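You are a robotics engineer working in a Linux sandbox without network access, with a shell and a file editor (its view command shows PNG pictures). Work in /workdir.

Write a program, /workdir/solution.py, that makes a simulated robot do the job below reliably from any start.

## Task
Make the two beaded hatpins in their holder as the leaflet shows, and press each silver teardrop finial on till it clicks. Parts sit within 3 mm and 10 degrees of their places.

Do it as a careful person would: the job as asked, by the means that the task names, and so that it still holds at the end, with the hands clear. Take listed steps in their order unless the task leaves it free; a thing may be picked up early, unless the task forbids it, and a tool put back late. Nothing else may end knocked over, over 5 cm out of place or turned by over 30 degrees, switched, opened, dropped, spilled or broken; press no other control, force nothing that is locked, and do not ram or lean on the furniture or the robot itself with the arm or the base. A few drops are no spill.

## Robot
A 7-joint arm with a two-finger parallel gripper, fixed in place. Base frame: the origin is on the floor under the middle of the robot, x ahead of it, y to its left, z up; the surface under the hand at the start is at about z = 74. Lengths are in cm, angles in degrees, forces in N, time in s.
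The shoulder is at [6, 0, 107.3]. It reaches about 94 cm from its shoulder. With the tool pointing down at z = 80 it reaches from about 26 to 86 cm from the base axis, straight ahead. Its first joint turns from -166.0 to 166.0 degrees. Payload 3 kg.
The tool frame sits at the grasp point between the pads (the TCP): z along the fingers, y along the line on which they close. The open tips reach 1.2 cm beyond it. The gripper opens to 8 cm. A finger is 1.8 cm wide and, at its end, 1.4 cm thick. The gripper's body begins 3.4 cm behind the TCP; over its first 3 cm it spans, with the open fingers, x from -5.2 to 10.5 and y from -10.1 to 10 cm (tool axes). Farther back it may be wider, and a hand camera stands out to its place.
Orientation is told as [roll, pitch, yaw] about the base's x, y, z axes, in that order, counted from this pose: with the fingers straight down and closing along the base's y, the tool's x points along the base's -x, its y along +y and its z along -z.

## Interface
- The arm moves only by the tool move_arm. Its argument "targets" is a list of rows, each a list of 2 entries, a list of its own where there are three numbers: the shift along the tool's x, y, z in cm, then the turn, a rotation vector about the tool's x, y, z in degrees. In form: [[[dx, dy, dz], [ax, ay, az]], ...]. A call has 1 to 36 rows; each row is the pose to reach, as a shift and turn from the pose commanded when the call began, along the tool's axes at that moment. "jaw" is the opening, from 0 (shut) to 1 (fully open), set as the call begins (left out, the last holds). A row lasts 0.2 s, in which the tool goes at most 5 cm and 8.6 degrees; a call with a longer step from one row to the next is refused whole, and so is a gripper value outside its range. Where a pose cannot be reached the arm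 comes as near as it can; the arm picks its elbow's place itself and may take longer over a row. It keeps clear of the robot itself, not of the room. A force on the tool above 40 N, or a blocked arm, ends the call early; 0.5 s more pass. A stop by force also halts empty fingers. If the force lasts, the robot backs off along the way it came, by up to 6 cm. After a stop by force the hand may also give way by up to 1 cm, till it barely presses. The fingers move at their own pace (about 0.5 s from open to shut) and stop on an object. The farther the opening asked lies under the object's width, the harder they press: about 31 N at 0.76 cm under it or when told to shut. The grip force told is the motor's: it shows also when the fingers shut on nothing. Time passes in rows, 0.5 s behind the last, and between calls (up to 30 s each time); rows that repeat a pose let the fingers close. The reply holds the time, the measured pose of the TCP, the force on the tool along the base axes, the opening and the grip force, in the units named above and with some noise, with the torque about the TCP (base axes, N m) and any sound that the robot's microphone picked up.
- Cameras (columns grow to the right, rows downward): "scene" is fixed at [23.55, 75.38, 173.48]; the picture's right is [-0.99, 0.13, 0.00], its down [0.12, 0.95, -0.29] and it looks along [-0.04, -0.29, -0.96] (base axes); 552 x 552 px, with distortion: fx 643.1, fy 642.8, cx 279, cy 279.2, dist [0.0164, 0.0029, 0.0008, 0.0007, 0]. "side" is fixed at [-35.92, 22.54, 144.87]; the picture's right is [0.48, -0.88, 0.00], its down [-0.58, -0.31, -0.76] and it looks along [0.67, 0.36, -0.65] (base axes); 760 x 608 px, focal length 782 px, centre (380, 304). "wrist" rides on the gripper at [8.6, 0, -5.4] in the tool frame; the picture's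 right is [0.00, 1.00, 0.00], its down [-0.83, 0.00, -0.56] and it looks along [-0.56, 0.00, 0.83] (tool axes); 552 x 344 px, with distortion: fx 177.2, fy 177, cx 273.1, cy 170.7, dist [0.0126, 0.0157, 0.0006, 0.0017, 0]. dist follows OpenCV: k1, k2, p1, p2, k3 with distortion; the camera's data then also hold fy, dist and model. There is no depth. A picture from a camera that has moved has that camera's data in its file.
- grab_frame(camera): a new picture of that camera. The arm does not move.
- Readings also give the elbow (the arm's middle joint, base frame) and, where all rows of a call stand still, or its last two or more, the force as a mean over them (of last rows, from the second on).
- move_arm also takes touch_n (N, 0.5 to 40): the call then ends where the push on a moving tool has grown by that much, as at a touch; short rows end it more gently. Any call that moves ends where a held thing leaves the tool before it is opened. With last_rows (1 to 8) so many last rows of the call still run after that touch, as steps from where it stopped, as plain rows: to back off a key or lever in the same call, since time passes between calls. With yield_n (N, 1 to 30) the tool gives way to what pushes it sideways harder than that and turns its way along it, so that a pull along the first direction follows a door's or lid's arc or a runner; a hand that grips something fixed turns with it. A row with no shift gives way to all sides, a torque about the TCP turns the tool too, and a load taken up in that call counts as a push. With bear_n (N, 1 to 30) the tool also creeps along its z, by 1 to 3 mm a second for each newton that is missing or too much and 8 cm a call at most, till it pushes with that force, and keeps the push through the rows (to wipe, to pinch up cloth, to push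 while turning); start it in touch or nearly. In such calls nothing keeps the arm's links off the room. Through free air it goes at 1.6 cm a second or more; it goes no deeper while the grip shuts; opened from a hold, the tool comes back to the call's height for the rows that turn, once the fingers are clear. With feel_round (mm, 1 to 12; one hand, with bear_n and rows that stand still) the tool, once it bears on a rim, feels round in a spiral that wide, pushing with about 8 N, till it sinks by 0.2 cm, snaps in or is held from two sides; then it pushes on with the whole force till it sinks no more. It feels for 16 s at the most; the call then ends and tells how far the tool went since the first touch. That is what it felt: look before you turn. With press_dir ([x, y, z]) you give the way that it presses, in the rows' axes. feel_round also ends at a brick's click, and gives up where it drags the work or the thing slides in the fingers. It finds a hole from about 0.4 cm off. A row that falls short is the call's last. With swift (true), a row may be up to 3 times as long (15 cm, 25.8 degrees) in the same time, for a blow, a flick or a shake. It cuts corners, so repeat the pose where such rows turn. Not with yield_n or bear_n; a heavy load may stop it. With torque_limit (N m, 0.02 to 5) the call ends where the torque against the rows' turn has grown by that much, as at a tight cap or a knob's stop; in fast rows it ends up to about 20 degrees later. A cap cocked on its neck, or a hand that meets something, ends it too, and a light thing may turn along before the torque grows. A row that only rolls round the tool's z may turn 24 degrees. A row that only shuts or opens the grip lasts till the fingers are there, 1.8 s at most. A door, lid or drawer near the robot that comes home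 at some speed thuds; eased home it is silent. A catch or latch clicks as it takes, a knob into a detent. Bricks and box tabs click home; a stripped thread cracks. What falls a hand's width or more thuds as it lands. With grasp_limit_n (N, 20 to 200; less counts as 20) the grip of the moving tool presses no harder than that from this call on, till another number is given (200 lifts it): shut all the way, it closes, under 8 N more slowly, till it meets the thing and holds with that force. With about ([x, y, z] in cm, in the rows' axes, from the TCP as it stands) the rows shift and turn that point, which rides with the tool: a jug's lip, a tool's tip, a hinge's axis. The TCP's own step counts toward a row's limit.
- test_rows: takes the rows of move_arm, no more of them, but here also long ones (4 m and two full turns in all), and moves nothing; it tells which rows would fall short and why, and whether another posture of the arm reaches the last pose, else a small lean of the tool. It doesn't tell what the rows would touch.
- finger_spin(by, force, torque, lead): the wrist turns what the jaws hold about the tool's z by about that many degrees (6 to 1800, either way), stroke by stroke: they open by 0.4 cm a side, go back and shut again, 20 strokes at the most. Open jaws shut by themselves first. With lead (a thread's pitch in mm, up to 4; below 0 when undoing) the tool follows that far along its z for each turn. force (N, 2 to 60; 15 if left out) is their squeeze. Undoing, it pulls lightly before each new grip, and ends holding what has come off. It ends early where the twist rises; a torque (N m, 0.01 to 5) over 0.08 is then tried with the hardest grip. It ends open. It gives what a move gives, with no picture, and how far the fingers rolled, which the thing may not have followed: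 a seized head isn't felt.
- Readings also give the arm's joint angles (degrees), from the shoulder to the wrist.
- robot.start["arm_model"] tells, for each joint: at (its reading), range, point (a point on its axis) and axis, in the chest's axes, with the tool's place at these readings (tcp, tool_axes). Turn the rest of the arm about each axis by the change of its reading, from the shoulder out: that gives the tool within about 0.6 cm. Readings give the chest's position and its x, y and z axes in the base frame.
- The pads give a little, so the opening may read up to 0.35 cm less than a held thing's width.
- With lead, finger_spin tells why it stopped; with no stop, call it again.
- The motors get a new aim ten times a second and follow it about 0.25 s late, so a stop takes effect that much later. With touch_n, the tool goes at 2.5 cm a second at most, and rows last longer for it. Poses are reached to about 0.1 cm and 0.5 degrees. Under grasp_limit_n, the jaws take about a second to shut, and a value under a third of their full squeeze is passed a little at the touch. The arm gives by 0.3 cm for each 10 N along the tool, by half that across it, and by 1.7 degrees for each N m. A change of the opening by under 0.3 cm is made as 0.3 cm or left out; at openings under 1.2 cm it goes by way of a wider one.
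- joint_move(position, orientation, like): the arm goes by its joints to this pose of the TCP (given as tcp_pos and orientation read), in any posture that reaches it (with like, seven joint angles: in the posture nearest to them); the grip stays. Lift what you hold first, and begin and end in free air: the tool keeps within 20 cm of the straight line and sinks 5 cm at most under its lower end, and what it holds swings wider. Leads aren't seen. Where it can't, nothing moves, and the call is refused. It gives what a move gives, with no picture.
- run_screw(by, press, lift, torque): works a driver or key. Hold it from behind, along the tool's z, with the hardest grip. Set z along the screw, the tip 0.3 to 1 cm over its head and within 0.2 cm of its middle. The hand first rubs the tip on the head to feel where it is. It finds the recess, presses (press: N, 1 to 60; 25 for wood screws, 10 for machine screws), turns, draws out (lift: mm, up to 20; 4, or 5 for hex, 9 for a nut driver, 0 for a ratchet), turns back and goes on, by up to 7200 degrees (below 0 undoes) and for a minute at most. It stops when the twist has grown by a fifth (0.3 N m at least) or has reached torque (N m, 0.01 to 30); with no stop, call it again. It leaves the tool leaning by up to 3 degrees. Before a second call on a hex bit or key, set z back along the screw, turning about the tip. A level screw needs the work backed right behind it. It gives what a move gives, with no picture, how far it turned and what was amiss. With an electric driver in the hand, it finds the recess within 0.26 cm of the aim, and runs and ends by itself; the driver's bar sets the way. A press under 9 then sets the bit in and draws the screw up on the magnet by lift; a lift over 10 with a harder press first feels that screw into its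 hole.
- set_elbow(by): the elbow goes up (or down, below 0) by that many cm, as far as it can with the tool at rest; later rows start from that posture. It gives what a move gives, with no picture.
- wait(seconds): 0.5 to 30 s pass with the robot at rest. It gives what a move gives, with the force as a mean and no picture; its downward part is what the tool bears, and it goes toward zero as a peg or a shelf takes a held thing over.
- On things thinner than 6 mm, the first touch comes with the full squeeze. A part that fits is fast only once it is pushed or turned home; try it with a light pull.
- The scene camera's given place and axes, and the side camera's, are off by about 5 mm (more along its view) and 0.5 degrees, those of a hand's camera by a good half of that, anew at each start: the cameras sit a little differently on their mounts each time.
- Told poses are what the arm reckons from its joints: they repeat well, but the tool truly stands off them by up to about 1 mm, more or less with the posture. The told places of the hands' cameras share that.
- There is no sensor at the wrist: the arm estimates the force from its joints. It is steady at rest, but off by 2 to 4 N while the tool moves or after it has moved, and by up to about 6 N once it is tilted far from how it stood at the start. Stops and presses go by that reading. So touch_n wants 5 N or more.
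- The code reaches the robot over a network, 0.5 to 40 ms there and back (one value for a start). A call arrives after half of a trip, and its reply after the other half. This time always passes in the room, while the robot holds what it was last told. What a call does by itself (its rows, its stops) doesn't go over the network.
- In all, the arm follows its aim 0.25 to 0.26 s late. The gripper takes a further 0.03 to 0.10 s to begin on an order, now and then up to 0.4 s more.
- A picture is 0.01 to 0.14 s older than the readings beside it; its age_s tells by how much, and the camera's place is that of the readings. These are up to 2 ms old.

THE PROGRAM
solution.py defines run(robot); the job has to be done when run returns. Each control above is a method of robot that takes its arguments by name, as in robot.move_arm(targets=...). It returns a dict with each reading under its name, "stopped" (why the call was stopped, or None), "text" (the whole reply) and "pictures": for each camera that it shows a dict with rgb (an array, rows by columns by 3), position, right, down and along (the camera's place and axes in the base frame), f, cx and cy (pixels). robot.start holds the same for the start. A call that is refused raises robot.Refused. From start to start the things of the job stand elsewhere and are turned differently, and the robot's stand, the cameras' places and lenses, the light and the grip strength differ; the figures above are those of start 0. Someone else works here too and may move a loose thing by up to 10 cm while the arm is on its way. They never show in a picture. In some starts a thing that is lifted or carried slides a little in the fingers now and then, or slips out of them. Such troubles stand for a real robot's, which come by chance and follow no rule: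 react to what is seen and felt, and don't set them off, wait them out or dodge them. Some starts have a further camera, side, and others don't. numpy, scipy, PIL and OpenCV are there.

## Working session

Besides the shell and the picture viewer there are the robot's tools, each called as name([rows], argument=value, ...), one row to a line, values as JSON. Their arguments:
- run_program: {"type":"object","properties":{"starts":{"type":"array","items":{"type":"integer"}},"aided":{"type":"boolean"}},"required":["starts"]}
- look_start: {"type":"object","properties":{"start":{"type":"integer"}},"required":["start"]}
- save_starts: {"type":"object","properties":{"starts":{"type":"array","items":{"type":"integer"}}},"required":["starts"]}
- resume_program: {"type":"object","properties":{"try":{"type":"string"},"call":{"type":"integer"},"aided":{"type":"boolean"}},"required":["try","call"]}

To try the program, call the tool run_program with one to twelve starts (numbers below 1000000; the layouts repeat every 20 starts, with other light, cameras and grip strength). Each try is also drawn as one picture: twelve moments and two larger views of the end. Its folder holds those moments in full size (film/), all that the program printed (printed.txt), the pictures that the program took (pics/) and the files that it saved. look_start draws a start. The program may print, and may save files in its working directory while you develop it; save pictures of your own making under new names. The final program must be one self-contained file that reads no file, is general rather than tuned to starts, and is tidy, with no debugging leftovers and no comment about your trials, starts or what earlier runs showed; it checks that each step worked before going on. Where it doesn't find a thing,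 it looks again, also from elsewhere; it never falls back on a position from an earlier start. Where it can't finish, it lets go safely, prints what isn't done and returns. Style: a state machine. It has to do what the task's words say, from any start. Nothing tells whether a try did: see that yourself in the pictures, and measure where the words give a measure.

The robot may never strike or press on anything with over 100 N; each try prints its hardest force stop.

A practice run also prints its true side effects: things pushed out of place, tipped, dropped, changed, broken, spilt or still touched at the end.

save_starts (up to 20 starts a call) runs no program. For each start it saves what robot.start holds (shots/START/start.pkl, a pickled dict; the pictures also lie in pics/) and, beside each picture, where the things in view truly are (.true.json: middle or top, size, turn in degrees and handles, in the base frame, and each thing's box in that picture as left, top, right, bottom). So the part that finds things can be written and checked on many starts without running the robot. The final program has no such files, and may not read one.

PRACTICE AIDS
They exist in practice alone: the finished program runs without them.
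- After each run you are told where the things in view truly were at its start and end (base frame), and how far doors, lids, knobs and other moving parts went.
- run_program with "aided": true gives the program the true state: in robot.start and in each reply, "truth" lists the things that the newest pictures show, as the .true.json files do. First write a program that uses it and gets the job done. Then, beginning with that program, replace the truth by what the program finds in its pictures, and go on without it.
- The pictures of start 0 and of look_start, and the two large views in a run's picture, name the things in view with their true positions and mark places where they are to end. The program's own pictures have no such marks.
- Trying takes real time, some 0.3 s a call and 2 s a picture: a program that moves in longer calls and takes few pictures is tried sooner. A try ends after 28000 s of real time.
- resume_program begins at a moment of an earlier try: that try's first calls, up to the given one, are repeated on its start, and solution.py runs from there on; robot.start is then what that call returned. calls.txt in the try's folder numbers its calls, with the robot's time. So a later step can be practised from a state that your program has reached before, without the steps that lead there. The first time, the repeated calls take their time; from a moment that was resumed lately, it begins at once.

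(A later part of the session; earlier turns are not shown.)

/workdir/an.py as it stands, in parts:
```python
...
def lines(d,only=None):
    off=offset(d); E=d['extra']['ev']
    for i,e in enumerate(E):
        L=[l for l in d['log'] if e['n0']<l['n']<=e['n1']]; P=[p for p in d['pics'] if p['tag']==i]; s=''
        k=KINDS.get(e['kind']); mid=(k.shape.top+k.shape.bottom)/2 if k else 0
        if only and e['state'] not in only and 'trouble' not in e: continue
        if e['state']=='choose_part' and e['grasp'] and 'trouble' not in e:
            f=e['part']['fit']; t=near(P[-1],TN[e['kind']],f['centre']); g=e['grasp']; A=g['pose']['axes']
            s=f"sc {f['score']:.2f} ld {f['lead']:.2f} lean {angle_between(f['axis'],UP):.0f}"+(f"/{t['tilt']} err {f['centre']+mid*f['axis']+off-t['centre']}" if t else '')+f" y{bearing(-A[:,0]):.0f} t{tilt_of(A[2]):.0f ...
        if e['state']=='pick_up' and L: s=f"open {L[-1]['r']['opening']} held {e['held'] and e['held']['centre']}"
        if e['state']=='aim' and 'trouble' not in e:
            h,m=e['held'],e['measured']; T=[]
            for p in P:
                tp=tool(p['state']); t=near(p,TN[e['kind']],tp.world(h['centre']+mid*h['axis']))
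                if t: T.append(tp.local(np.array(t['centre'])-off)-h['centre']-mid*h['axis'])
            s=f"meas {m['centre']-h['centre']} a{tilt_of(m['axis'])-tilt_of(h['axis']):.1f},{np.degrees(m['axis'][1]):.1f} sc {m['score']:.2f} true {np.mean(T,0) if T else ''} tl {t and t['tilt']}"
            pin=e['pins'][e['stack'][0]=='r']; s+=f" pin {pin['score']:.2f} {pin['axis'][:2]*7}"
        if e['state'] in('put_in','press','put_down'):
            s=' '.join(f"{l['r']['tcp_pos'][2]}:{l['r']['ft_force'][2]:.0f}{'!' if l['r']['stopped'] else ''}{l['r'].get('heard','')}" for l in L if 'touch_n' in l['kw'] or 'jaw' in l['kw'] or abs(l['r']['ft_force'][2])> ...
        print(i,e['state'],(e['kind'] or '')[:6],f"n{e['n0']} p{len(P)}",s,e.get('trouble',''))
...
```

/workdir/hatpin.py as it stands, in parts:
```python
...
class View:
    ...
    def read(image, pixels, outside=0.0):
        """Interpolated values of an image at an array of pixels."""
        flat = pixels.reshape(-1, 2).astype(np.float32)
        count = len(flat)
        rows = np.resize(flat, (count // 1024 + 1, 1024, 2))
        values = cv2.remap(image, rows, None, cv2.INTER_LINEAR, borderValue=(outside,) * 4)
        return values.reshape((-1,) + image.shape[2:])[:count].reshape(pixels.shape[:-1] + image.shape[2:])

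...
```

```bash
cd /workdir && cat src/h_kit.py src/i_plan.py
```

```text
# ---------------------------------------------------------------------------------------------- the parts

@dataclass(frozen=True, eq=False)
class Kind:
    """A kind of part.

    `hue` is its red and its blue over its green, as logarithms and counted from the table's colour; `shade` is the
    range of its brightness over its surroundings; `width` is the opening at which the fingers hold it.
    """
    name: str
    shape: Turned
    width: float
    hue: tuple
    shade: tuple = (-np.inf, np.inf)

    def hue_error(self, colour):
        return max(np.linalg.norm(colour[[0, 2]] - colour[1] - self.hue) - 0.15, 0.0)

    def rating(self, fit, colour, rise):
        return fit.score - 0.6 * self.hue_error(colour) - 0.4 * abs(np.clip(rise, *self.shade) - rise)


HATPIN = Kind("hatpin", PIN, 0.23, (0.28, -0.55))
GOLD = Kind("gold fluted bead", FLUTED, 1.36, (0.3, -0.66))
RED = Kind("red faceted bead", FACETED, 2.07, (0.9, 0.04))
PURPLE = Kind("purple faceted bead", FACETED, 2.07, (0.45, 0.58))
SPARE = Kind("spare green bead", FACETED, 2.07, (-0.38, -0.4))
WHITE = Kind("glass pearl", PEARL, 1.48, (0.13, -0.14), (0.0, np.inf))
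TEAL = Kind("teal barrel bead", BARREL, 1.25, (-0.55, -0.06))
BLACK = Kind("black barrel bead", BARREL, 1.25, (0.03, -0.02), (-np.inf, -0.3))
FINIAL = Kind("silver finial", TEARDROP, 1.09, (0.09, -0.08), (-0.2, np.inf))
SMALL_KINDS = [GOLD, RED, PURPLE, SPARE, WHITE, TEAL, BLACK, FINIAL]

# The leaflet's steps: the parts for the left and the right socket, as seen from the robot.
LEAFLET = [(HATPIN, HATPIN), (GOLD, TEAL), (RED, GOLD), (WHITE, PURPLE), (BLACK, WHITE), (FINIAL, FINIAL)]


@dataclass(eq=False)
class Part:
    """Something seen on the table: how well it agrees with each kind, and its pose as the likeliest one."""
    ratings: dict
    fit: Fit
    slot: int = None                    # of the pin board, for a pin that stands there

    @classmethod
    def identify(cls, views, place, kinds, space, cloth):
        fits = {shape: fit_resting(shape, views, place, space, 0.6, False) for shape in {kind.shape for kind in kinds}}
        tints = {shape: tint(shape, views, fit, cloth) for shape, fit in fits.items()}
        ratings = {kind: kind.rating(fits[kind.shape], *tints[kind.shape]) for kind in kinds}
        return cls(ratings, fits[max(ratings, key=ratings.get).shape])

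    @property
    def kind(self):
        return max(self.ratings, key=self.ratings.get)

    @property
    def rating(self):
        return self.ratings[self.kind]

    def shift_in(self, view):
        """How far a new picture moves the part from its known place.  Raises if the part has gone."""
        shape, fit = self.kind.shape, self.fit
        outline = fit.centre + shape.silhouette(fit.axis[None], fit.centre - view.eye)[0][0]
        if view.sees(outline).mean() < 0.8:
            return np.zeros(3)
        seen = matches(shape, [view], fit.centre, fit.axis[None], level_shifts(0.24, 0.04), FINE)[0]
        if seen.score < 0.05:
            raise Trouble(f"the {self.kind.name} has gone from its place")
        return (seen.centre - fit.centre) / 2 * (seen.score > fit.score / 2)

    def column(self):
        shape, centre, axis = self.kind.shape, self.fit.centre, self.fit.axis
        middle = Frame(centre + axis * (shape.top + shape.bottom) / 2, bearing(axis))
        reach = np.hypot(*axis[:2]) * (shape.top - shape.bottom) / 2
        return Column(middle, (max(reach - shape.radius / 2, 0), 0), centre[2] + shape.lift(-axis), shape.radius)


class Stack:
    """A socket of the holder and what has been put there.  Heights are counted from the middle of the collar."""

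    def __init__(self, side, socket):
        self.name, self.socket = f"{side} hatpin", socket
        self.kinds = []
        self.pin = Fit(socket + COLLAR_SEATED * UP, UP)

    def filled(self, count=None):
        """The top of the first so many parts, the finial aside."""
        return COLLAR_TOP + sum(2 * kind.shape.top for kind in self.kinds[:count] if kind.shape.two_sided)

    def seat(self, kind, count=None):
        """Where the middle of a part belongs that follows the first so many."""
        if kind is HATPIN:
            return 0.0
        return (PIN_TIP - FINIAL_LOOSE if kind is FINIAL else self.filled(count)) - kind.shape.bottom

    def at(self, height):
        return self.pin.centre + height * self.pin.axis

    def measure(self, views):
        """Find how the pin leans, by its bare end and its uppermost part."""
        last = self.kinds[-1]
        shape = Pin(COLLAR if last is HATPIN else last.shape, self.seat(last, -1), self.filled())
        self.pin = fit_standing_pin(shape, views, self.socket + COLLAR_SEATED * UP, 0.14)

    def locate(self, views):
        """Correct the place of the empty socket, if the views show it clearly."""
        fit = fit_socket(views, self.socket, 0.16)
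        if fit.score > 0.25:
            self.socket = fit.centre

    def evidence(self, views, kind, cloth):
        """How well the views agree with a part of this kind on top of the others."""
        if kind is HATPIN:
            self.pin = fit_standing_pin(Pin(COLLAR, bare=COLLAR_TOP), views, self.socket + COLLAR_SEATED * UP, 0.14)
            return self.pin.score
        shifts = lattice(span(0.24, 0.08), span(0.24, 0.08), span(0.16, 0.08))
        fit = matches(kind.shape, views, self.at(self.seat(kind)), self.pin.axis[None], shifts, FINE)[0]
        return fit.score - 0.6 * kind.hue_error(tint(kind.shape, views, fit, cloth)[0])

    def column(self, kind):
        """The room that it takes once a part of this kind is on it."""
        top, tip_radius = (self.seat(FINIAL) + TEARDROP.top + 0.2, 0.9) if kind is FINIAL else (PIN_TIP, 0.45)
        shoulder = self.filled() + kind.shape.two_sided * 2 * kind.shape.top
        return Spire(Frame(self.socket, 0.0), (0.0, 0.0), self.at(top)[2], 0.7 if kind is HATPIN else 1.2,
                     self.at(shoulder)[2], tip_radius)


# ---------------------------------------------------------------------------------------------- plans

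TIP_CLEARANCE = 0.1                     # of the fingertips over what the part lies on
BODY_GAP = 0.5
HAND_REACH = 16.0                       # things farther from a part are not in the hand's way
BOARD_SLIDE = 3.5
STATION_SHIFT = 4.0                     # to either side, for the two pictures before a part is put in


@dataclass
class Margins:
    """How much room a grasp has to leave, and which grasps are considered."""
    body: float                         # round the gripper's body
    finger: float                       # round the fingers
    rooms: tuple                        # between a finger and the part on the way down, each with its cost
    tilts: range
    asides: tuple = (0.0,)              # of the part from the hand's middle; the shutting fingers push it there


ROOMY = Margins(BODY_GAP, 0.15, ((0.55, 0.0), (0.28, 1.5)), range(-25, 51, 5))
TIGHT = Margins(0.25, 0.04, ((0.45, 0.0), (0.2, 1.5)), range(-30, 66, 5), (0.0, -1.3, 1.3, -2.6, 2.6))


@dataclass
class Grasp:
    pose: Pose
    opening: float                      # on the way down
    width: float                        # once the fingers have shut
    held: Fit                           # the part, in the tool's axes


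def finger_drop(held_centre, tilt):
    """How far the fingertips reach below a point given in the tool's axes."""
    sine, cosine = np.sin(np.radians(tilt)), np.cos(np.radians(tilt))
    return (FINGER_TIP - held_centre[..., 2]) * cosine + FINGER_HALF_WIDTH * np.abs(sine) + held_centre[..., 0] * sine


def entry_depth(stack, kind, held):
    """How far a part can be led into the socket or onto the pin; None if that is too little."""
    if kind is HATPIN:
        return -PIN_FOOT - COLLAR_SEATED
    overhang = max(finger_drop(held.centre, tilt_of(held.axis)) + kind.shape.bottom, 0)
    room = PIN_TIP - stack.filled() - overhang
    depth, least = (min(room, FINIAL_LOOSE), FINIAL_LOOSE - 0.03) if kind is FINIAL else (min(room - 0.25, 2.6), 1.2)
    return depth if depth >= least else None


def entry_pose(stack, kind, held, axes):
    """The pose in which the lower end of the held part just meets the socket or the pin's tip."""
    mouth = held.centre + kind.shape.bottom * held.axis
    return Pose((stack.socket if kind is HATPIN else stack.at(PIN_TIP)) - axes @ mouth, axes)


def stations(entry, kind):
    """Two poses over the entry and to its sides, from which the camera sees both the part and its place."""
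    raised = entry.raised(3.6 if kind is FINIAL else 2.2)
    return [raised.shifted(side * STATION_SHIFT * entry.axes[:, 1]) for side in (-1, 1)]


class Planner:
    """Chooses how to grip a part, how to put it in, and where to put it down."""

    def __init__(self, arm, holder):
        self.arm, self.space, self.holder = arm, arm.space, holder

    def azimuth(self, place):
        return bearing(place - self.arm.kinematics.shoulder)

    @staticmethod
    def closings(kind, fit, direct):
        """Ways to close on a part: (yaw, height on its axis, whether from end to end, cost)."""
        shape, along = kind.shape, bearing(fit.axis)
        if angle_between(fit.axis, UP) < 14:
            return [(yaw, shape.handles[0], False, 0.0) for yaw in np.arange(0, 360, 10 if direct else 7.5)]
        ways = []
        for yaw in np.arange(0, 360, 7.5):
            skew = abs(wrapped(yaw, 180))
            if skew < 10 or (skew < 50 and not direct and kind is not HATPIN):
                ways += [(along + yaw, handle, False, 0.12 * skew)
                         for handle in (shape.handles if direct else shape.makeshifts)]
            elif not direct and kind is not HATPIN:
                ways.append((along + yaw, (shape.top + shape.bottom) / 2, True, 2.5 + 0.15 * (90 - skew)))
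        return ways

    def grasp_options(self, kind, fit, direct, margins):
        """Grasps that keep the fingertips over what the part lies on, each with a cost."""
        shape = kind.shape
        height = shape.lift(fit.axis) - TIP_CLEARANCE
        for (yaw, handle, endwise, cost), tilt, aside in product(self.closings(kind, fit, direct), margins.tilts,
                                                                 margins.asides):
            axes, point = attitude(yaw, tilt), fit.centre + handle * fit.axis
            rough = Pose(point - axes @ [0, aside, 0.9], axes)
            if self.arm.kinematics.stretch(rough.position, axes) > FULL_STRETCH + 0.8 \
                    or self.space.gap(rough.world(HAND_BODY[::7]), far=0).min() < -0.8:
                continue
            axis = fit.axis @ axes
            extents = shape.radii * np.hypot(axis[0], axis[2]) + np.abs((shape.heights - handle) * axis[1])
            extent = extents[np.abs(shape.heights - handle) < 1.6].max() + abs(aside)
            axis = unit(axis * ([0, 1, 0] if endwise else [1, 0, 1]))
            width = shape.top - shape.bottom if endwise else kind.width
            cost += 0.004 * abs(wrapped(yaw - self.azimuth(point))) + 0.03 * abs(tilt - 5) + 0.8 * abs(aside)
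            for across, back, (room, cramped) in product((0, -0.28, 0.28, -0.55, 0.55), (0, 0.25, 0.5), margins.rooms):
                spare = height + handle * fit.axis[2] - finger_drop(np.array([across, 0, FINGER_TIP]), tilt)
                depth = max(FINGER_TIP - spare / np.cos(np.radians(tilt)), 0.3) + back
                margin = min(FINGER_TIP - depth, FINGER_HALF_WIDTH - abs(across))
                if margin > 0.1 and 2 * (extent + room) < WIDE_OPEN:
                    held = Fit(np.array([across, 0, depth]) - handle * axis, axis)
                    yield (Grasp(Pose(point - axes @ [across, aside, depth], axes), 2 * (extent + room), width, held),
                           cost + cramped + 0.45 / margin + abs(across))

    def finger_risk(self, grasp, part, least_gap):
        """A cost for the fingers coming near to other things as they shut."""
        widths = np.linspace(grasp.opening, grasp.width, 2 + int((grasp.opening - grasp.width) / 2.8))
        points = grasp.pose.world(np.vstack([finger_points(round(width, 1)) for width in widths]))
        if self.space.gap(points, [part], 0.5).min() < min(least_gap, TIP_CLEARANCE / 2):
            return np.inf
        aside = self.space.gap(points + 0.5 * UP, [part], 0.55).min()
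        return np.inf if aside < least_gap else 6 * (0.55 - aside)

    def grasp(self, part, stack=None, margins=ROOMY):
        """The best grasp from which the part can go straight to the stack or, without a stack, be put down."""
        kind, options, placeable = part.kind, [], {}
        for grasp, cost in self.grasp_options(kind, part.fit, stack is not None, margins):
            if stack:
                if kind.shape.two_sided and tilt_of(grasp.held.axis) > 50:
                    grasp.held.axis = -grasp.held.axis
                tilt = tilt_of(grasp.held.axis)
                if not -85 < tilt < 95 or entry_depth(stack, kind, grasp.held) is None:
                    continue
                cost += 0.03 * max(-tilt - 50, 0) + 3.0 * (tilt > 50)
            options.append((grasp, cost))

        def risk(i, pose):
            grasp = options[i][0]
            cost = self.finger_risk(grasp, part, margins.finger)
            if cost < np.inf:
                cost += self.arm.risk(pose.world(HAND_BODY), margins.body, [part])
            if cost < np.inf and stack:
                key = round(tilt_of(grasp.held.axis) / 5), round(np.linalg.norm(grasp.held.centre) / 2)
                if key not in placeable:
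                    placeable[key] = self.entry(stack, kind, grasp.held) is not None
                cost += 0 if placeable[key] else np.inf
            return cost

        chosen = options and self.arm.choose(*stacked([grasp.pose for grasp, _ in options]),
                                             np.array([cost for _, cost in options]), risk)
        return replace(options[chosen[0]][0], pose=chosen[1]) if chosen else None

    def any_grasp(self, part):
        """A grasp with which the part can be moved, with little room if need be."""
        return self.grasp(part) or self.grasp(part, margins=TIGHT)

    def hemmed_in_later(self, part, stacks):
        """Whether the finished hatpins would leave too little room to take a part."""
        things = self.space.things
        self.space.things = {name: thing for name, thing in things.items() if isinstance(name, str)}
        self.space.things.update({stack.name: replace(stack.column(FINIAL), radius=1.9, tip_radius=1.9) for stack in stacks})
        try:
            return self.grasp(part) is None
        finally:
            self.space.things = things

    def entry(self, stack, kind, held):
        """The best pose from which to lead a held part into its place."""
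        depth = entry_depth(stack, kind, held)
        if depth is None:
            return None
        swings = span(180, 10)[1:]
        entries = [entry_pose(stack, kind, held, attitude(self.holder.yaw + 90 + swing, tilt_of(held.axis)))
                   for swing in swings]
        hand = np.vstack([HAND_BODY, finger_points(kind.width + 1)])
        loaded = np.vstack([hand, held.centre + kind.shape.surface(held.axis[None], 8)[0]])

        def risk(i, pose):
            cost = self.arm.risk(pose.raised(-depth).world(hand), BODY_GAP + 0.3, [stack.name])
            first, last = stations(pose, kind)
            for share in np.linspace(0, 1, 5) if cost < np.inf else ():
                cost += self.arm.risk(first.shifted(share * (last.position - first.position)).world(loaded), 1.0) / 5
            return cost

        costs = 0.008 * np.abs(swings) + 2.5 * np.sin(np.radians(swings)) ** 8
        chosen = self.arm.choose(*stacked(entries), costs, risk)
        return chosen and chosen[1]

    def resting_pose(self, kind, held, tilt):
        """A pose that puts a held part on a free piece of the table, with its bore turned to the robot."""
        spots = self.holder.at(*lattice(span(22, 2), np.arange(-17, -8, 1.5)).T)
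        room = self.space.gap(spots, ["floor"], 8.0)
        poses, costs = [], []
        for spot, free in sorted(zip(spots, room), key=lambda pair: -pair[1])[:40]:
            for swing in span(180, 15)[1:]:
                axes = attitude(self.azimuth(spot) + swing, tilt)
                axis = axes @ held.axis
                askew = wrapped(bearing(axis) - self.azimuth(spot) - 20, 180 if kind.shape.two_sided else 360)
                poses.append(Pose(spot + kind.shape.lift(axis) * UP - axes @ held.centre, axes))
                costs.append(0.025 * abs(askew) * np.hypot(*axis[:2]) + 0.002 * abs(swing) - 0.7 * min(free, 6)
                             + 0.1 * self.holder.local(spot)[1] + 0.04 * np.linalg.norm((spot - self.arm.pose.position)[:2]))
        points = self.arm.hand_points(self.arm.opening + 1.2)

        def risk(i, pose):
            return self.arm.risk(pose.world(points), 1.0, ["floor"]) + self.arm.risk(pose.world(HAND_BODY), BODY_GAP)

        chosen = self.arm.choose(*stacked(poses), np.array(costs), risk)
        return chosen and chosen[1]

    def board_slide(self, part):
        """A grasp on the pin block and a shift that takes the pin board away from a part; None if there are none."""
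        block, board = self.space.things["pin block"], self.space.things["pin board"].frame
        if block.aside(part.fit.centre) > HAND_REACH:
            return None
        corners = board.at(*lattice([-PIN_BOARD[0], PIN_BOARD[0]], span(PIN_BOARD[1], 0.5)).T)
        away = board.yaw - 90 * np.sign(block.frame.local(part.fit.centre)[1])
        shifts = [shift for shift in (BOARD_SLIDE * heading(away + swing) for swing in (0, 25, -25))
                  if min(self.space.things[name].gap(corners + shift).min() for name in ("holder base", "leaflet")) > 0.3]
        if not shifts:
            return None
        options = lattice([0, 180], span(30, 10), span(3, 1))
        poses = [Pose(block.frame.at(along, 0, PIN_BLOCK[2] - 0.3), attitude(board.yaw + yaw, tilt))
                 for yaw, tilt, along in options]
        opening = 2 * PIN_BLOCK[1] + 1.6

        def risk(i, pose):
            points = pose.world(self.arm.hand_points(opening))
            return self.arm.risk(np.vstack([points, points + shifts[0]]), BODY_GAP, ["pin block"])

        chosen = self.arm.choose(*stacked(poses), np.abs(options) @ [0, 0.03, 0.3], risk)
        return chosen and (Grasp(chosen[1], opening, 2 * PIN_BLOCK[1], None), shifts[0])

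    def pose_over(self, stack, height, yaws):
        """A pose with the fingers straight down, so high over the finial's middle; early `yaws` are preferred."""
        place = stack.socket + (COLLAR_SEATED + stack.seat(FINIAL) + height) * UP
        poses = [Pose(place, attitude(self.holder.yaw + 90 + yaw)) for yaw in yaws]
        chosen = self.arm.choose(*stacked(poses), 0.1 * np.arange(len(yaws)),
                                 lambda i, pose: self.arm.risk(pose.world(HAND_BODY), TRAVEL_GAP, [stack.name]))
        if chosen is None:
            raise Trouble(f"the finial of the {stack.name} is out of reach")
        return chosen[1]
```

```bash
cd /workdir && python3 - <<'E'
s=open('an.py').read()
s=s.replace("h,m=e['held'],e['measured']; T=[]","h=e['held']; m=e['measured'] or h; T=[]").replace("sc {m['score']:.2f} true","true")
open('an.py','w').write(s)
E
python3 an.py 034_start130 2>&1 | cut -c1-220 | grep -n -i -E "glass|trouble" ; echo; python3 an.py 034_start131 2>&1 | cut -c1-220 | grep -i -E "silver"
```

```text
44:43 clear glass  n277 p0  
45:44 choose_part glass  n277 p3 sc 0.81 ld 0.29 lean 0/0 err [ 0.01 -0.03  0.  ] y60 t5 p5 g[0.   0.68]  
46:45 pick_up glass  n283 p1 open 1.49 held [-0.    0.    0.72] 
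47:46 aim glass  n291 p2 meas [0. 0. 0.] a0.0,0.0 true [ 0.08 -0.08  0.02] tl 1 pin 0.21 [ 0.09 -0.23] 
48:47 put_in glass  n297 p0 86.07:-1 86.08:-1 
49:48 verify glass  n304 p2  
62:61 clear glass  n385 p0  
63:62 choose_part glass  n385 p3 sc 0.50 ld 0.08 lean 72/103 err [-0.04  0.03  0.03] y-90 t15 p-57 g[-0.28  0.61]  
64:63 pick_up glass  n391 p1 open 1.41 held [-0.22  0.    0.57] 
65:64 aim glass  n400 p2 meas [0. 0. 0.] a0.0,-0.0 true [ 0.01 -0.09  0.11] tl 175 pin 0.33 [ 0.1  -0.25] 
66:65 put_in glass  n407 p0 88.15:0! 88.12:-1! 
67:66 aim glass  n415 p2 meas [0. 0. 0.] a0.0,-0.0 true [ 0.03 -0.06  0.11] tl 175 pin 0.29 [ 0.04 -0.19] 
68:67 put_in glass  n421 p0 88.14:-2! 88.15:-1! 
69:68 aim glass  n429 p2 meas [0. 0. 0.] a0.0,-0.0 true [ 0.   -0.06  0.11] tl 175 pin 0.31 [ 0.08 -0.24] 
70:69 put_in glass  n435 p0 88.14:-0! 88.13:-0! the glass pearl does not go into its place
71:70 recover glass  n441 p0  
72:71 put_down glass  n441 p0 78.55:1 75.52:1 75.52:0 77.53:-3 
73:72 clear glass  n449 p0  
74:73 choose_part glass  n449 p5 sc 0.43 ld 0.01 lean 90/103 err [-0.04 -0.07  0.  ] y-8 t10 p-80 g[0.   0.65]  
75:74 pick_up glass  n460 p1 open 1.43 held [-0.02  0.    0.64] 
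76:75 aim glass  n468 p2 meas [0. 0. 0.] a0.0,0.0 true [-0.01 -0.12  0.03] tl 87 pin 0.29 [ 0.16 -0.23] 
77:76 put_in glass  n475 p0 88.09:-0! 88.06:-1! 
78:77 aim glass  n483 p2 meas [0. 0. 0.] a0.0,0.0 true [ 0.01 -0.1   0.05] tl 89 pin 0.27 [ 0.16 -0.14] 
79:78 put_in glass  n489 p0 88.07:0! 88.07:-0! 
80:79 aim glass  n495 p2 meas [0. 0. 0.] a0.0,0.0 true [-0.02 -0.09  0.05] tl 89 pin 0.27 [ 0.18 -0.17] 
81:80 put_in glass  n501 p0 88.04:2! 88.04:2! the glass pearl does not go into its place
82:81 recover glass  n509 p0  
83:82 put_down glass  n509 p0 78.56:-1 75.59:0 75.55:-1 77.53:-3 
84:83 clear glass  n517 p0  
85:84 choose_part glass  n517 p5 sc 0.47 ld 0.06 lean 90/90 err [-0.03 -0.03  0.1 ] y-0 t10 p-80 g[0.   0.65]  
86:85 pick_up glass  n528 p1 open 1.39 held [-0.08  0.    0.67] 
87:86 aim glass  n536 p2 meas [0. 0. 0.] a0.0,0.0 true [ 0.02 -0.1   0.08] tl 6 pin 0.28 [ 0.19 -0.21] 
88:87 put_in glass  n543 p0 86.47:1 86.48:0 
89:88 verify glass  n548 p2  

66 clear silver n413 p0  
67 choose_part silver n413 p3 sc 0.49 ld 0.15 lean 90/90 err [ 0.05 -0.01 -0.02] y162 t15 p-75 g[0.28 1.02]  
68 pick_up silver n421 p1 open 1.09 held [ 0.29 -0.    0.99] 
69 aim silver n428 p2 meas [0. 0. 0.] a0.0,0.0 true [-0.12 -0.01  0.16] tl 1 pin 0.25 [-0.07 -0.04] 
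70 put_in silver n437 p0 88.2:3! 88.21:2! 
71 aim silver n442 p2 meas [0. 0. 0.] a0.0,0.0 true [-0.08  0.01  0.17] tl 20 pin 0.19 [ 0.05 -0.16] 
72 put_in silver n447 p0 88.01:3! 88.02:2! 
73 aim silver n452 p2 meas [0. 0. 0.] a0.0,0.0 true [-0.09 -0.01  0.17] tl 20 pin 0.20 [-0.06 -0.05] 
74 put_in silver n457 p0 88.0:2! 88.01:3! the silver finial does not go into its place
75 recover silver n463 p0  
76 put_down silver n463 p0 78.21:1 75.45:1! 75.57:1 77.49:2 
77 clear silver n474 p0  
78 choose_part silver n474 p3 sc 0.47 ld 0.12 lean 90/90 err [ 0.01 -0.05 -0.02] y87 t10 p-80 g[0.28 0.92]  
79 pick_up silver n480 p1 open 1.09 held [0.31 0.   0.92] 
80 aim silver n487 p2 meas [0. 0. 0.] a0.0,0.0 true [-0.    0.01  0.  ] tl 1 pin 0.25 [ 0.09 -0.14] 
81 put_in silver n494 p0 87.69:7 87.71:2 
82 verify silver n500 p2  
83 press silver n509 p0 91.22:0 92.72:2 89.77:2! 89.74:5 89.72:9 89.71:11 89.7:14 89.65:16 89.59:17snap 90.59:-0 
84 clear silver n528 p0  
85 choose_part silver n528 p3 sc 0.53 ld 0.13 lean 110/111 err [-0.04 -0.02  0.04] y49 t0 p-111 g[-0.55  0.64] MOVE 
86 pick_up silver n538 p1 open 1.09 held [-0.55  0.    0.59] 
87 put_down silver n545 p0 78.28:1 75.24:3 75.24:1 77.17:-0 
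88 clear silver n552 p0  
89 choose_part silver n552 p3 sc 0.43 ld 0.10 lean 112/112 err [-0.01 -0.05 -0.05] y-100 t-20 p92 g[-0.28  1.01]  
90 pick_up silver n558 p1 open 1.09 held [-0.31 -0.    0.98] 
91 aim silver n566 p2 meas [0. 0. 0.] a0.0,0.0 true [ 0.1   0.05 -0.06] tl 0 pin 0.00 [0. 0.] 
92 put_in silver n573 p0 87.37:5! 87.37:4 
93 verify silver n580 p2  
94 press silver n589 p0 91.24:1 92.61:1 89.76:2! 89.74:5 89.72:7 89.71:10 89.73:12 89.71:15 89.69:16 89.6:18snap 91.09:1 
```

```bash
cd /workdir && cat src/f_fit.py src/g_chart.py
```

```text
# ---------------------------------------------------------------------------------------------- outlines

COARSE, FINE = 1.2, 0.5                 # blur in pixels
CHANCE_EDGE = 0.15                      # what an outline scores where nothing is


def circles(axes, count):
    """Points of a unit circle round each axis, and its tangents there."""
    first, second = (side[:, None] for side in cross_axes(axes))
    angles = np.linspace(0, 2 * np.pi, count, endpoint=False)[:, None]
    return np.cos(angles) * first + np.sin(angles) * second, np.cos(angles) * second - np.sin(angles) * first


class Socket:
    """The brass ring of a socket."""
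    swing = 0.0

    @staticmethod
    def outline(axes, sight):
        ring, tangents = circles(axes, 32)
        return ring * SOCKET_RADIUS, tangents, np.full(ring.shape[:2], 1 / 32)


class Turned:
    """A convex part that is round about its axis.

    `profile` holds pairs of a height over its middle and a radius, `rests` the angles from upright at which it
    usually lies.
    """
    swing = 130.0                       # degrees of turn that move its outline about as much as a cm of shift
    handles = makeshifts = (0.0,)       # heights at which it is gripped to be put in, and to be moved only
    normals, spokes = (circles(UP[None], count)[0][0, :, :2] for count in (72, 32))

    def __init__(self, profile, mouth=0.0, two_sided=True, rests=(0, 90, 180)):
        profile = np.array(profile, float)
        self.heights, self.radii = (np.vstack([profile * [-1, 1], profile]) if two_sided else profile).T
        self.bottom, self.top, self.radius = self.heights.min(), self.heights.max(), self.radii.max()
        self.mouth, self.two_sided, self.rests = mouth, two_sided, rests

    def trial_axes(self, thorough):
        """The axes with which a search for a resting part begins."""
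        if self.two_sided:
            return directions((0, 25, 48, 70, 90), 22) if thorough else directions((0, 90), 45)
        return directions((0, 70, 90, 110), 15) if thorough else directions((90,), 22.5)

    def surface(self, axes, count=24):
        rings = self.radii[:, None, None] * circles(axes, count)[0][:, None]
        return (rings + self.heights[:, None, None] * axes[:, None, None]).reshape(len(axes), -1, 3)

    def lift(self, axes):
        """How high its middle lies over the surface that it rests on."""
        rise = np.clip(axes[..., 2:], -1, 1)
        return (self.radii * np.sqrt(1 - rise ** 2) - self.heights * rise).max(-1)

    def silhouette(self, axes, sight):
        depth, ray = np.linalg.norm(sight), unit(sight)
        plane = np.array(cross_axes(ray))
        surface = self.surface(axes)
        flat = surface @ plane.T * (depth / (depth + surface @ ray))[..., None]
        cosines = np.maximum(self.spokes @ self.normals.T, 1e-3)
        reach = (flat @ self.normals.T).max(1)[:, None] / cosines
        tangents = np.cross(ray, self.normals[reach.argmin(-1)] @ plane)
        return reach.min(-1)[..., None] * (self.spokes @ plane), tangents, np.full(reach.shape[:2], 1 / 32)

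    def outline(self, axes, sight):
        """Points of the outline and of the bore's mouth as seen along `sight`, with tangents and weights."""
        facing = -axes @ unit(sight)
        end = np.where((facing > 0) & self.two_sided, self.top, self.bottom)
        shown = np.clip((facing * np.sign(end) - 0.3) / 0.35, 0, 1)
        ring, tangents = circles(axes, 16)
        weights = np.outer(shown, np.full(16, (0.5 if self.two_sided else 0.15) / 16))
        mouth = (self.mouth * ring + (end[:, None] * axes)[:, None], tangents, weights)
        return tuple(np.concatenate(pair, 1) for pair in zip(self.silhouette(axes, sight), mouth))


class Pin(Turned):
    """A thin shaft with a collar at its middle.

    Its outline is that of the shaft from `bare` upward and of one `rider` at a `height`: the collar or a part.
    """
    swing = 12.0
    handles, makeshifts = (4.5, 3.0), (4.5, 3.0, 1.6, -1.6, -3.4, 5.4)

    def __init__(self, rider, height=0.0, bare=PIN_FOOT):
        shaft = np.arange(PIN_FOOT, PIN_TIP + 0.01, (PIN_TIP - PIN_FOOT) / 12)
        super().__init__([(-COLLAR_TOP, 0.5), (COLLAR_TOP, 0.5)] + [(along, PIN_RADIUS) for along in shaft],
                         two_sided=False, rests=(84, 93))
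        self.rider, self.height = rider, height
        shaft = np.arange(bare + 0.3, PIN_TIP - 0.3, 0.2)
        self.shaft = shaft[(shaft < height + rider.bottom - 0.4) | (shaft > height + rider.top + 0.4)]

    def trial_axes(self, thorough):
        return directions((78, 84, 89, 93, 99) if thorough else self.rests, 3)

    def silhouette(self, axes, sight):
        points, tangents, weights = self.rider.silhouette(axes, sight + self.height * axes.mean(0))
        return points + self.height * axes[:, None], tangents, weights

    def outline(self, axes, sight):
        middle = self.shaft[:, None] * axes[:, None]
        aside = PIN_RADIUS * unit(np.cross(axes, sight))[:, None]
        count = 2 * len(self.shaft)
        points, tangents, weights = self.silhouette(axes, sight)
        return (np.concatenate([middle + aside, middle - aside, points], 1),
                np.concatenate([np.repeat(axes[:, None], count, 1), tangents], 1),
                np.concatenate([np.full((len(axes), count), 1 / 64), weights / 2], 1))


COLLAR = Turned([(COLLAR_TOP, 0.5)])
FLUTED = Turned([(0.1, 0.7), (0.3, 0.68), (0.45, 0.62)], mouth=0.28)
FACETED = Turned([(0.3, 1.07), (0.7, 0.9), (1.0, 0.54)], mouth=0.27)
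PEARL = Turned([(0.12, 0.8), (0.35, 0.76), (0.55, 0.63), (0.7, 0.38)], mouth=0.27)
BARREL = Turned([(0.15, 0.69), (0.5, 0.64), (0.8, 0.54)], mouth=0.27)
TEARDROP = Turned([(-0.59, 0.48), (-0.3, 0.58), (0.3, 0.58), (0.7, 0.45), (1.22, 0.15), (1.3, 0.05)],
                  mouth=0.3, two_sided=False, rests=(90, 111))
PIN = Pin(COLLAR)


@dataclass
class Fit:
    centre: np.ndarray
    axis: np.ndarray
    score: float = 0.0
    lead: float = np.inf                # over the best fit with quite another axis


def match(shape, view, centres, axes, shifts, blur):
    """How well the outline of a shape agrees with the edges in a view, for each axis and each shift."""
    centre = centres.mean(0)
    points, tangents, weights = shape.outline(axes, centre - view.eye)
    points = points + centres[:, None]
    pixels = view.project(points)
    courses = unit(view.project(points + 0.02 * tangents) - pixels)
    weights = weights * view.sees(points)
    slopes = np.array([view.project(points + 0.1 * way) - pixels for way in np.eye(3)], np.float32) / 0.1
    edges = view.edges(pixels.astype(np.float32) + np.tensordot(shifts.astype(np.float32), slopes, 1), courses, blur)
    return np.einsum("sak,ak->as", edges - CHANCE_EDGE, weights.astype(np.float32))


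def matches(shape, views, centres, axes, shifts, blur, penalty=None):
    """The best fit for each of the axes, best first.  `penalty` rates how unlikely centres and axes are."""
    centres = np.broadcast_to(centres, axes.shape)
    scores = np.mean([match(shape, view, centres, axes, shifts, blur) for view in views], 0)
    if penalty:
        scores -= penalty(centres[:, None] + shifts, axes[:, None])
    fits = [Fit(centre + shifts[row.argmax()], axis, float(row.max())) for centre, axis, row in zip(centres, axes, scores)]
    return sorted(fits, key=lambda fit: -fit.score)


def refine(shape, views, fit, penalty=None, steps=(0.08, 0.06, 0.04, 0.02), ways=np.eye(3)):
    """Improve a fit in ever smaller steps along `ways`, turning its axis as well."""
    for step in steps:
        leans = np.vstack([np.zeros(3), circles(fit.axis[None], 8)[0][0]])
        axes = unit(fit.axis + np.radians(shape.swing * step) * leans)
        shifts = lattice(*[span(2 * step, step)] * len(ways)) @ ways
        fit = matches(shape, views, fit.centre, axes, shifts, FINE, penalty)[0]
    return fit


def directions(inclinations, step):
    """Axes at the given angles from upright, about `step` degrees apart."""
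    return np.array([turn(2, yaw) @ turn(1, lean)[:, 2] for lean in inclinations for yaw in
                     np.linspace(0, 360, max(1, round(360 * np.sin(np.radians(lean)) / step)), endpoint=False)])


def fit_standing_pin(shape, views, place, leeway):
    def penalty(centres, axes):
        return np.maximum(np.linalg.norm(centres - place, axis=-1) - leeway, 0) \
            + 0.05 * np.maximum(angle_between(axes, UP) - 2.5, 0)

    fit = matches(shape, views, place, directions((0, 0.8, 1.6, 2.4), 0.8), level_shifts(leeway, 0.07), FINE)[0]
    return refine(shape, views, fit, penalty, (0.04, 0.03, 0.02), ways=np.eye(3)[:2])


def tint(shape, views, fit, cloth):
    """A part's colour counted from the cloth's, and how much brighter it is than its surroundings."""
    inner, rises = [], []
    for view in views:
        points = shape.silhouette(fit.axis[None], fit.centre - view.eye)[0][0]
        seen = view.sees(fit.centre + 0.65 * points)
        if seen.sum() > 10:
            inner.append(np.median(view.colour(fit.centre + 0.65 * points[seen]), 0))
            rises.append(inner[-1][1] - np.median(view.colour(fit.centre + points + 0.5 * unit(points))[:, 1]))
    return (np.mean(inner, 0) - cloth, np.mean(rises)) if inner else (np.zeros(3), 0.0)


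def fit_resting(shape, views, place, space, leeway=0.8, thorough=True):
    """The pose of a part that lies near a place on the table or on a board."""
    levels = np.unique(space.support(place + level_shifts(leeway + 0.4, 0.4)))

    def penalty(centres, axes):
        over = centres[..., 2] - shape.lift(axes)
        off = np.abs(over[..., None] - levels).min(-1)
        lean = angle_between(axes, UP)
        odd = np.abs(lean[..., None] - shape.rests).min(-1)
        propped = (over > levels.min()) & (over < levels.max())
        rare = 0.02 * (np.abs(lean - shape.rests[0]) > 12)
        buried = 0.2 * (space.support(centres) > centres[..., 2]) if len(levels) > 1 else 0.0
        return 0.25 * np.where(propped, np.minimum(off, 0.12), off) + 0.004 * np.minimum(odd, 10) + rare + buried

    def apart(first, second):
        angle = angle_between(first.axis, second.axis)
        return min(angle, 180 - angle) if shape.two_sided else angle

    axes, fits = shape.trial_axes(thorough), []
    for level in levels:
        centres = np.append(place[:2], level) + np.outer(shape.lift(axes), UP)
        fits += matches(shape, views, centres, axes, level_shifts(leeway, 0.1 if thorough else 0.15), COARSE, penalty)
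    starts = []
    for fit in sorted(fits, key=lambda fit: -fit.score):
        if len(starts) < (5 if thorough else 2) and all(apart(fit, start) > 30 for start in starts):
            starts.append(fit)
    steps = (0.08, 0.06, 0.04, 0.02) if thorough else (0.06,)
    fit, *rivals = sorted((refine(shape, views, start, penalty, steps) for start in starts), key=lambda fit: -fit.score)
    fit.lead = min((fit.score - rival.score for rival in rivals if apart(fit, rival) > 35), default=np.inf)
    sunk = levels - (fit.centre[2] - shape.lift(fit.axis))
    if np.abs(sunk).min() < 0.12:
        fit.centre = fit.centre + sunk[np.abs(sunk).argmin()] * UP
    if shape.two_sided and fit.axis[2] < 0:
        fit.axis = -fit.axis
    return fit


def fit_held(shape, views, held, up):
    """The pose in the tool's axes of a part that was gripped at `held` and may have slid along `up` since."""
    def penalty(centres, axes):
        return 0.04 * np.linalg.norm(centres - held.centre, axis=-1) + 0.25 / shape.swing * angle_between(axes, held.axis)

    views = [view.from_tool() for view in views]
    axes = np.array([turn(1, shape.swing * lean) @ held.axis for lean in span(0.2, 0.05)])
    fit = matches(shape, views, held.centre, axes, np.outer(span(1.05, 0.07), up), FINE, penalty)[0]
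    return refine(shape, views, fit, penalty, (0.04, 0.02), ways=np.array([up, [0, 1, 0]]))


def level_shifts(half, step):
    return lattice(span(half, step), span(half, step), [0.0])


def fit_socket(views, place, leeway):
    fit = matches(Socket, views, place, UP[None], level_shifts(leeway, 0.08), COARSE)[0]
    return refine(Socket, views, fit, steps=(0.05, 0.02, 0.008), ways=np.eye(3)[:2])


def calibrate(views, sockets):
    """The camera's mount and the places of the sockets that agree best with the views; and the misfit in cm.

    The height of the sockets is known.
    """
    mount, heights = np.zeros(6), sockets[:, 2]
    for leeway in (1.0, 0.3):
        seen = [(view, k, fit_socket([view], sockets[k], leeway)) for view in views for k in (0, 1)]
        least = 0.6 * np.median([fit.score for _, _, fit in seen])
        seen = [(view, k, view.project(fit.centre)) for view, k, fit in seen if fit.score > least]

        def misfits(values):
            places = np.column_stack([values[6:].reshape(2, 2), heights])
            for view in views:
                view.correct(values[:6])
            rows = [(view.project(places[k]) - pixel) / view.focal * np.linalg.norm(places[k] - view.eye)
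                    for view, k, pixel in seen]
            return np.concatenate(rows + [0.06 * values[:3], 3 * values[3:6]])

        result = least_squares(misfits, np.append(mount, sockets[:, :2]), loss="soft_l1", f_scale=0.04)
        mount, sockets = result.x[:6], np.column_stack([result.x[6:].reshape(2, 2), heights])
        misfit = np.sqrt(np.mean(misfits(result.x)[:2 * len(seen)] ** 2))
    return mount, sockets, misfit


# ---------------------------------------------------------------------------------------------- the table

def rim(half, sides=((0, 1), (0, -1), (1, 1), (1, -1))):
    """Points just inside and just outside the chosen sides of a rectangle."""
    inside, outside = [], []
    for k, sign in sides:
        for offset in (0.1, 0.3, 0.5):
            points = np.zeros((len(span(half[1 - k] - 0.5, 0.4)), 2))
            points[:, 1 - k] = span(half[1 - k] - 0.5, 0.4)
            inside.append(points + sign * (half[k] - offset) * np.eye(2)[k])
            outside.append(points + sign * (half[k] + offset) * np.eye(2)[k])
    return np.vstack(inside), np.vstack(outside)


class Chart:
    """The table round the holder as seen from above, drawn from several pictures."""
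    cell = 0.2
    corner = np.array([-48.0, -27.0])

    def __init__(self, frame, views, space):
        self.frame, self.views, self.space = frame, views, space
        self.along, self.across = np.meshgrid(*(np.arange(low, -low, self.cell) for low in self.corner))
        self.points = frame.at(self.along, self.across, BOARD_HEIGHT)
        colours = np.array([view.colour(self.points) for view in views])
        usable = self.usable(self.points)
        middle = usable & (np.abs(self.along) < 30) & (np.abs(self.across + 5) < 15)
        self.cloth = np.median(colours[middle], 0)
        warmth = (colours - self.cloth) @ np.float32([1, 0, -1])
        self.warm = np.clip((np.where(usable, warmth, np.inf).min(0) - 0.04) / 0.1, 0, 1).astype(np.float32)
        self.warm[~usable.any(0)] = 0.5

    def pixels(self, points):
        return (self.frame.local(points)[..., :2] - self.corner) / self.cell

    def usable(self, points):
        """For each view, the points that it shows about as steeply as the best view does."""
        aside = np.array([np.where(view.sees(points), np.linalg.norm((points - view.eye)[..., :2], axis=-1), np.inf)
                          for view in self.views])
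        return aside < np.clip(aside.min(0) + 8, 22, 40)

    def find_outline(self, inside, outside, yaws, allowed):
        """The frame in which the points `inside` are most unlike the table and those `outside` most like it."""
        points = np.vstack([inside, outside])
        weights = np.repeat([1 / len(inside), -1 / len(outside)], [len(inside), len(outside)])
        reach = int(np.linalg.norm(points, axis=1).max() / self.cell) + 2
        best = (-np.inf, None)
        for yaw in yaws:
            cells = np.round(points @ turn(2, yaw)[:2, :2].T / self.cell).astype(int) + reach
            kernel = np.zeros((2 * reach + 1,) * 2, np.float32)
            np.add.at(kernel, (cells[:, 1], cells[:, 0]), weights)
            scores = np.where(allowed, cv2.filter2D(self.warm, -1, kernel, borderType=cv2.BORDER_REPLICATE), -1)
            if scores.max() > best[0]:
                cell = np.unravel_index(scores.argmax(), scores.shape)
                best = (scores.max(), Frame(self.points[cell] - BOARD_HEIGHT * UP, self.frame.yaw + yaw))
        for step in (0.12, 0.04):
            frames = [Frame(best[1].at(a, b), best[1].yaw + c)
                      for a, b, c in lattice(span(2 * step, step), span(2 * step, step), span(12 * step, 4 * step))]
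            scores = [View.read(self.warm, self.pixels(frame.at(*points.T))) @ weights for frame in frames]
            best = (max(scores), frames[np.argmax(scores)])
        return best

    def find_leaflet(self):
        inside, outside = rim((LEAFLET_HALF_WIDTH, 0.0), [(1, -1)])
        ends = lattice([-1, 1], span(1.5, 0.1) + LEAFLET_HALF_WIDTH + 1.7)
        outside = np.vstack([outside, np.stack([ends[:, 0] * ends[:, 1], np.full(len(ends), 0.4)], -1)])
        score, frame = self.find_outline(inside, outside, span(15, 1.5), (self.across > 7) & (np.abs(self.along) < 20))
        return frame if score > 0.5 else None

    def find_board(self, half, other=None):
        allowed = ~other.covers(self.points, BEAD_BOARD, 3) if other else np.ones(self.warm.shape, bool)
        score, frame = self.find_outline(*rim(half), np.arange(-90, 90, 2.5), allowed)
        return frame if score > 0.5 else None

    def find_pin_board(self, bead_board):
        """The pin board's frame, turned so that its wooden block lies on the positive side."""
        frame = self.find_board(PIN_BOARD, bead_board)
        if frame is None:
            return None

        def woodiness(board):
            top = board.at(*(lattice([-4, -1, 0, 1, 4], [-0.8, 0, 0.8]) + [0, PIN_BLOCK_OFFSET]).T, PIN_BLOCK[2])
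            return np.mean([view.colour(point) @ [1, 0, -1] for view, usable in zip(self.views, self.usable(top))
                            for point in top[usable]] or [0])

        return max((frame, Frame(frame.origin, frame.yaw + 180)), key=woodiness)

    def find_clutter(self):
        """Large patches that are neither table nor one of the fixtures known to the workspace."""
        regions, _ = ndimage.label(cv2.blur(self.warm, (3, 3)) < 0.55)
        mask = (regions == 0) | (np.bincount(regions.ravel())[regions] * self.cell ** 2 < 150)
        mask &= self.space.things["leaflet"].gap(self.points) > 1.0
        for thing in self.space.fixtures():
            mask &= thing.aside(self.points) > 1.0
        return cv2.morphologyEx(mask.astype(np.uint8), cv2.MORPH_OPEN, np.ones((15, 15), np.uint8)) > 0

    def find_places(self, holes):
        """Where parts may lie: on the table, on the boards, or on the two blocks beside their `holes`."""
        points = self.points.copy()
        points[..., 2] = self.space.support(points) + 0.7
        places = self.find_blobs(points, self.space.gap(points, ["floor", "pegs"]) > 0.4, 24)
        for block in self.space.things["holder"], self.space.things["pin block"]:
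            points = self.points + (block.top + 0.7 - self.points[0, 0, 2]) * UP
            beside = np.linalg.norm((points[..., None, :] - holes)[..., :2], axis=-1).min(-1) > 1.2
            places += self.find_blobs(points, beside & (block.aside(points) < 0), 3)
        return places

    def find_blobs(self, points, allowed, most):
        """Those of the allowed points that have edges all round them at about a bead's radius."""
        window = tuple(slice(max(cells.min() - 8, 0), cells.max() + 9) for cells in np.nonzero(allowed))
        points, allowed = points[window], allowed[window]
        angles = np.arange(0, 180, 22.5)
        usable, total = self.usable(points), np.zeros(allowed.shape)
        for view, seen in zip(self.views, usable):
            pixels = view.project(points).astype(np.float32)
            down, right = np.gradient(pixels, axis=(0, 1))
            spokes = []
            for cosine, sine, _ in map(heading, angles):
                edges = view.edges(pixels, unit(cosine * down - sine * right), FINE).astype(np.float32)
                spoke = np.zeros((13, 13), np.uint8)
                cv2.line(spoke, *(np.round(6 + r * np.array([cosine, sine])).astype(int).tolist() for r in (2.6, 6)), 1)
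                spokes += [cv2.dilate(edges, way, borderValue=0) for way in (spoke, spoke[::-1, ::-1].copy())]
            total += np.sort(spokes, 0)[:9].mean(0) * seen
        score = cv2.blur(total / (usable.sum(0) + 0.2), (3, 3)) * allowed
        return [points[tuple(peak)] for peak in local_peaks(score, 9, 0.1, most)]
```

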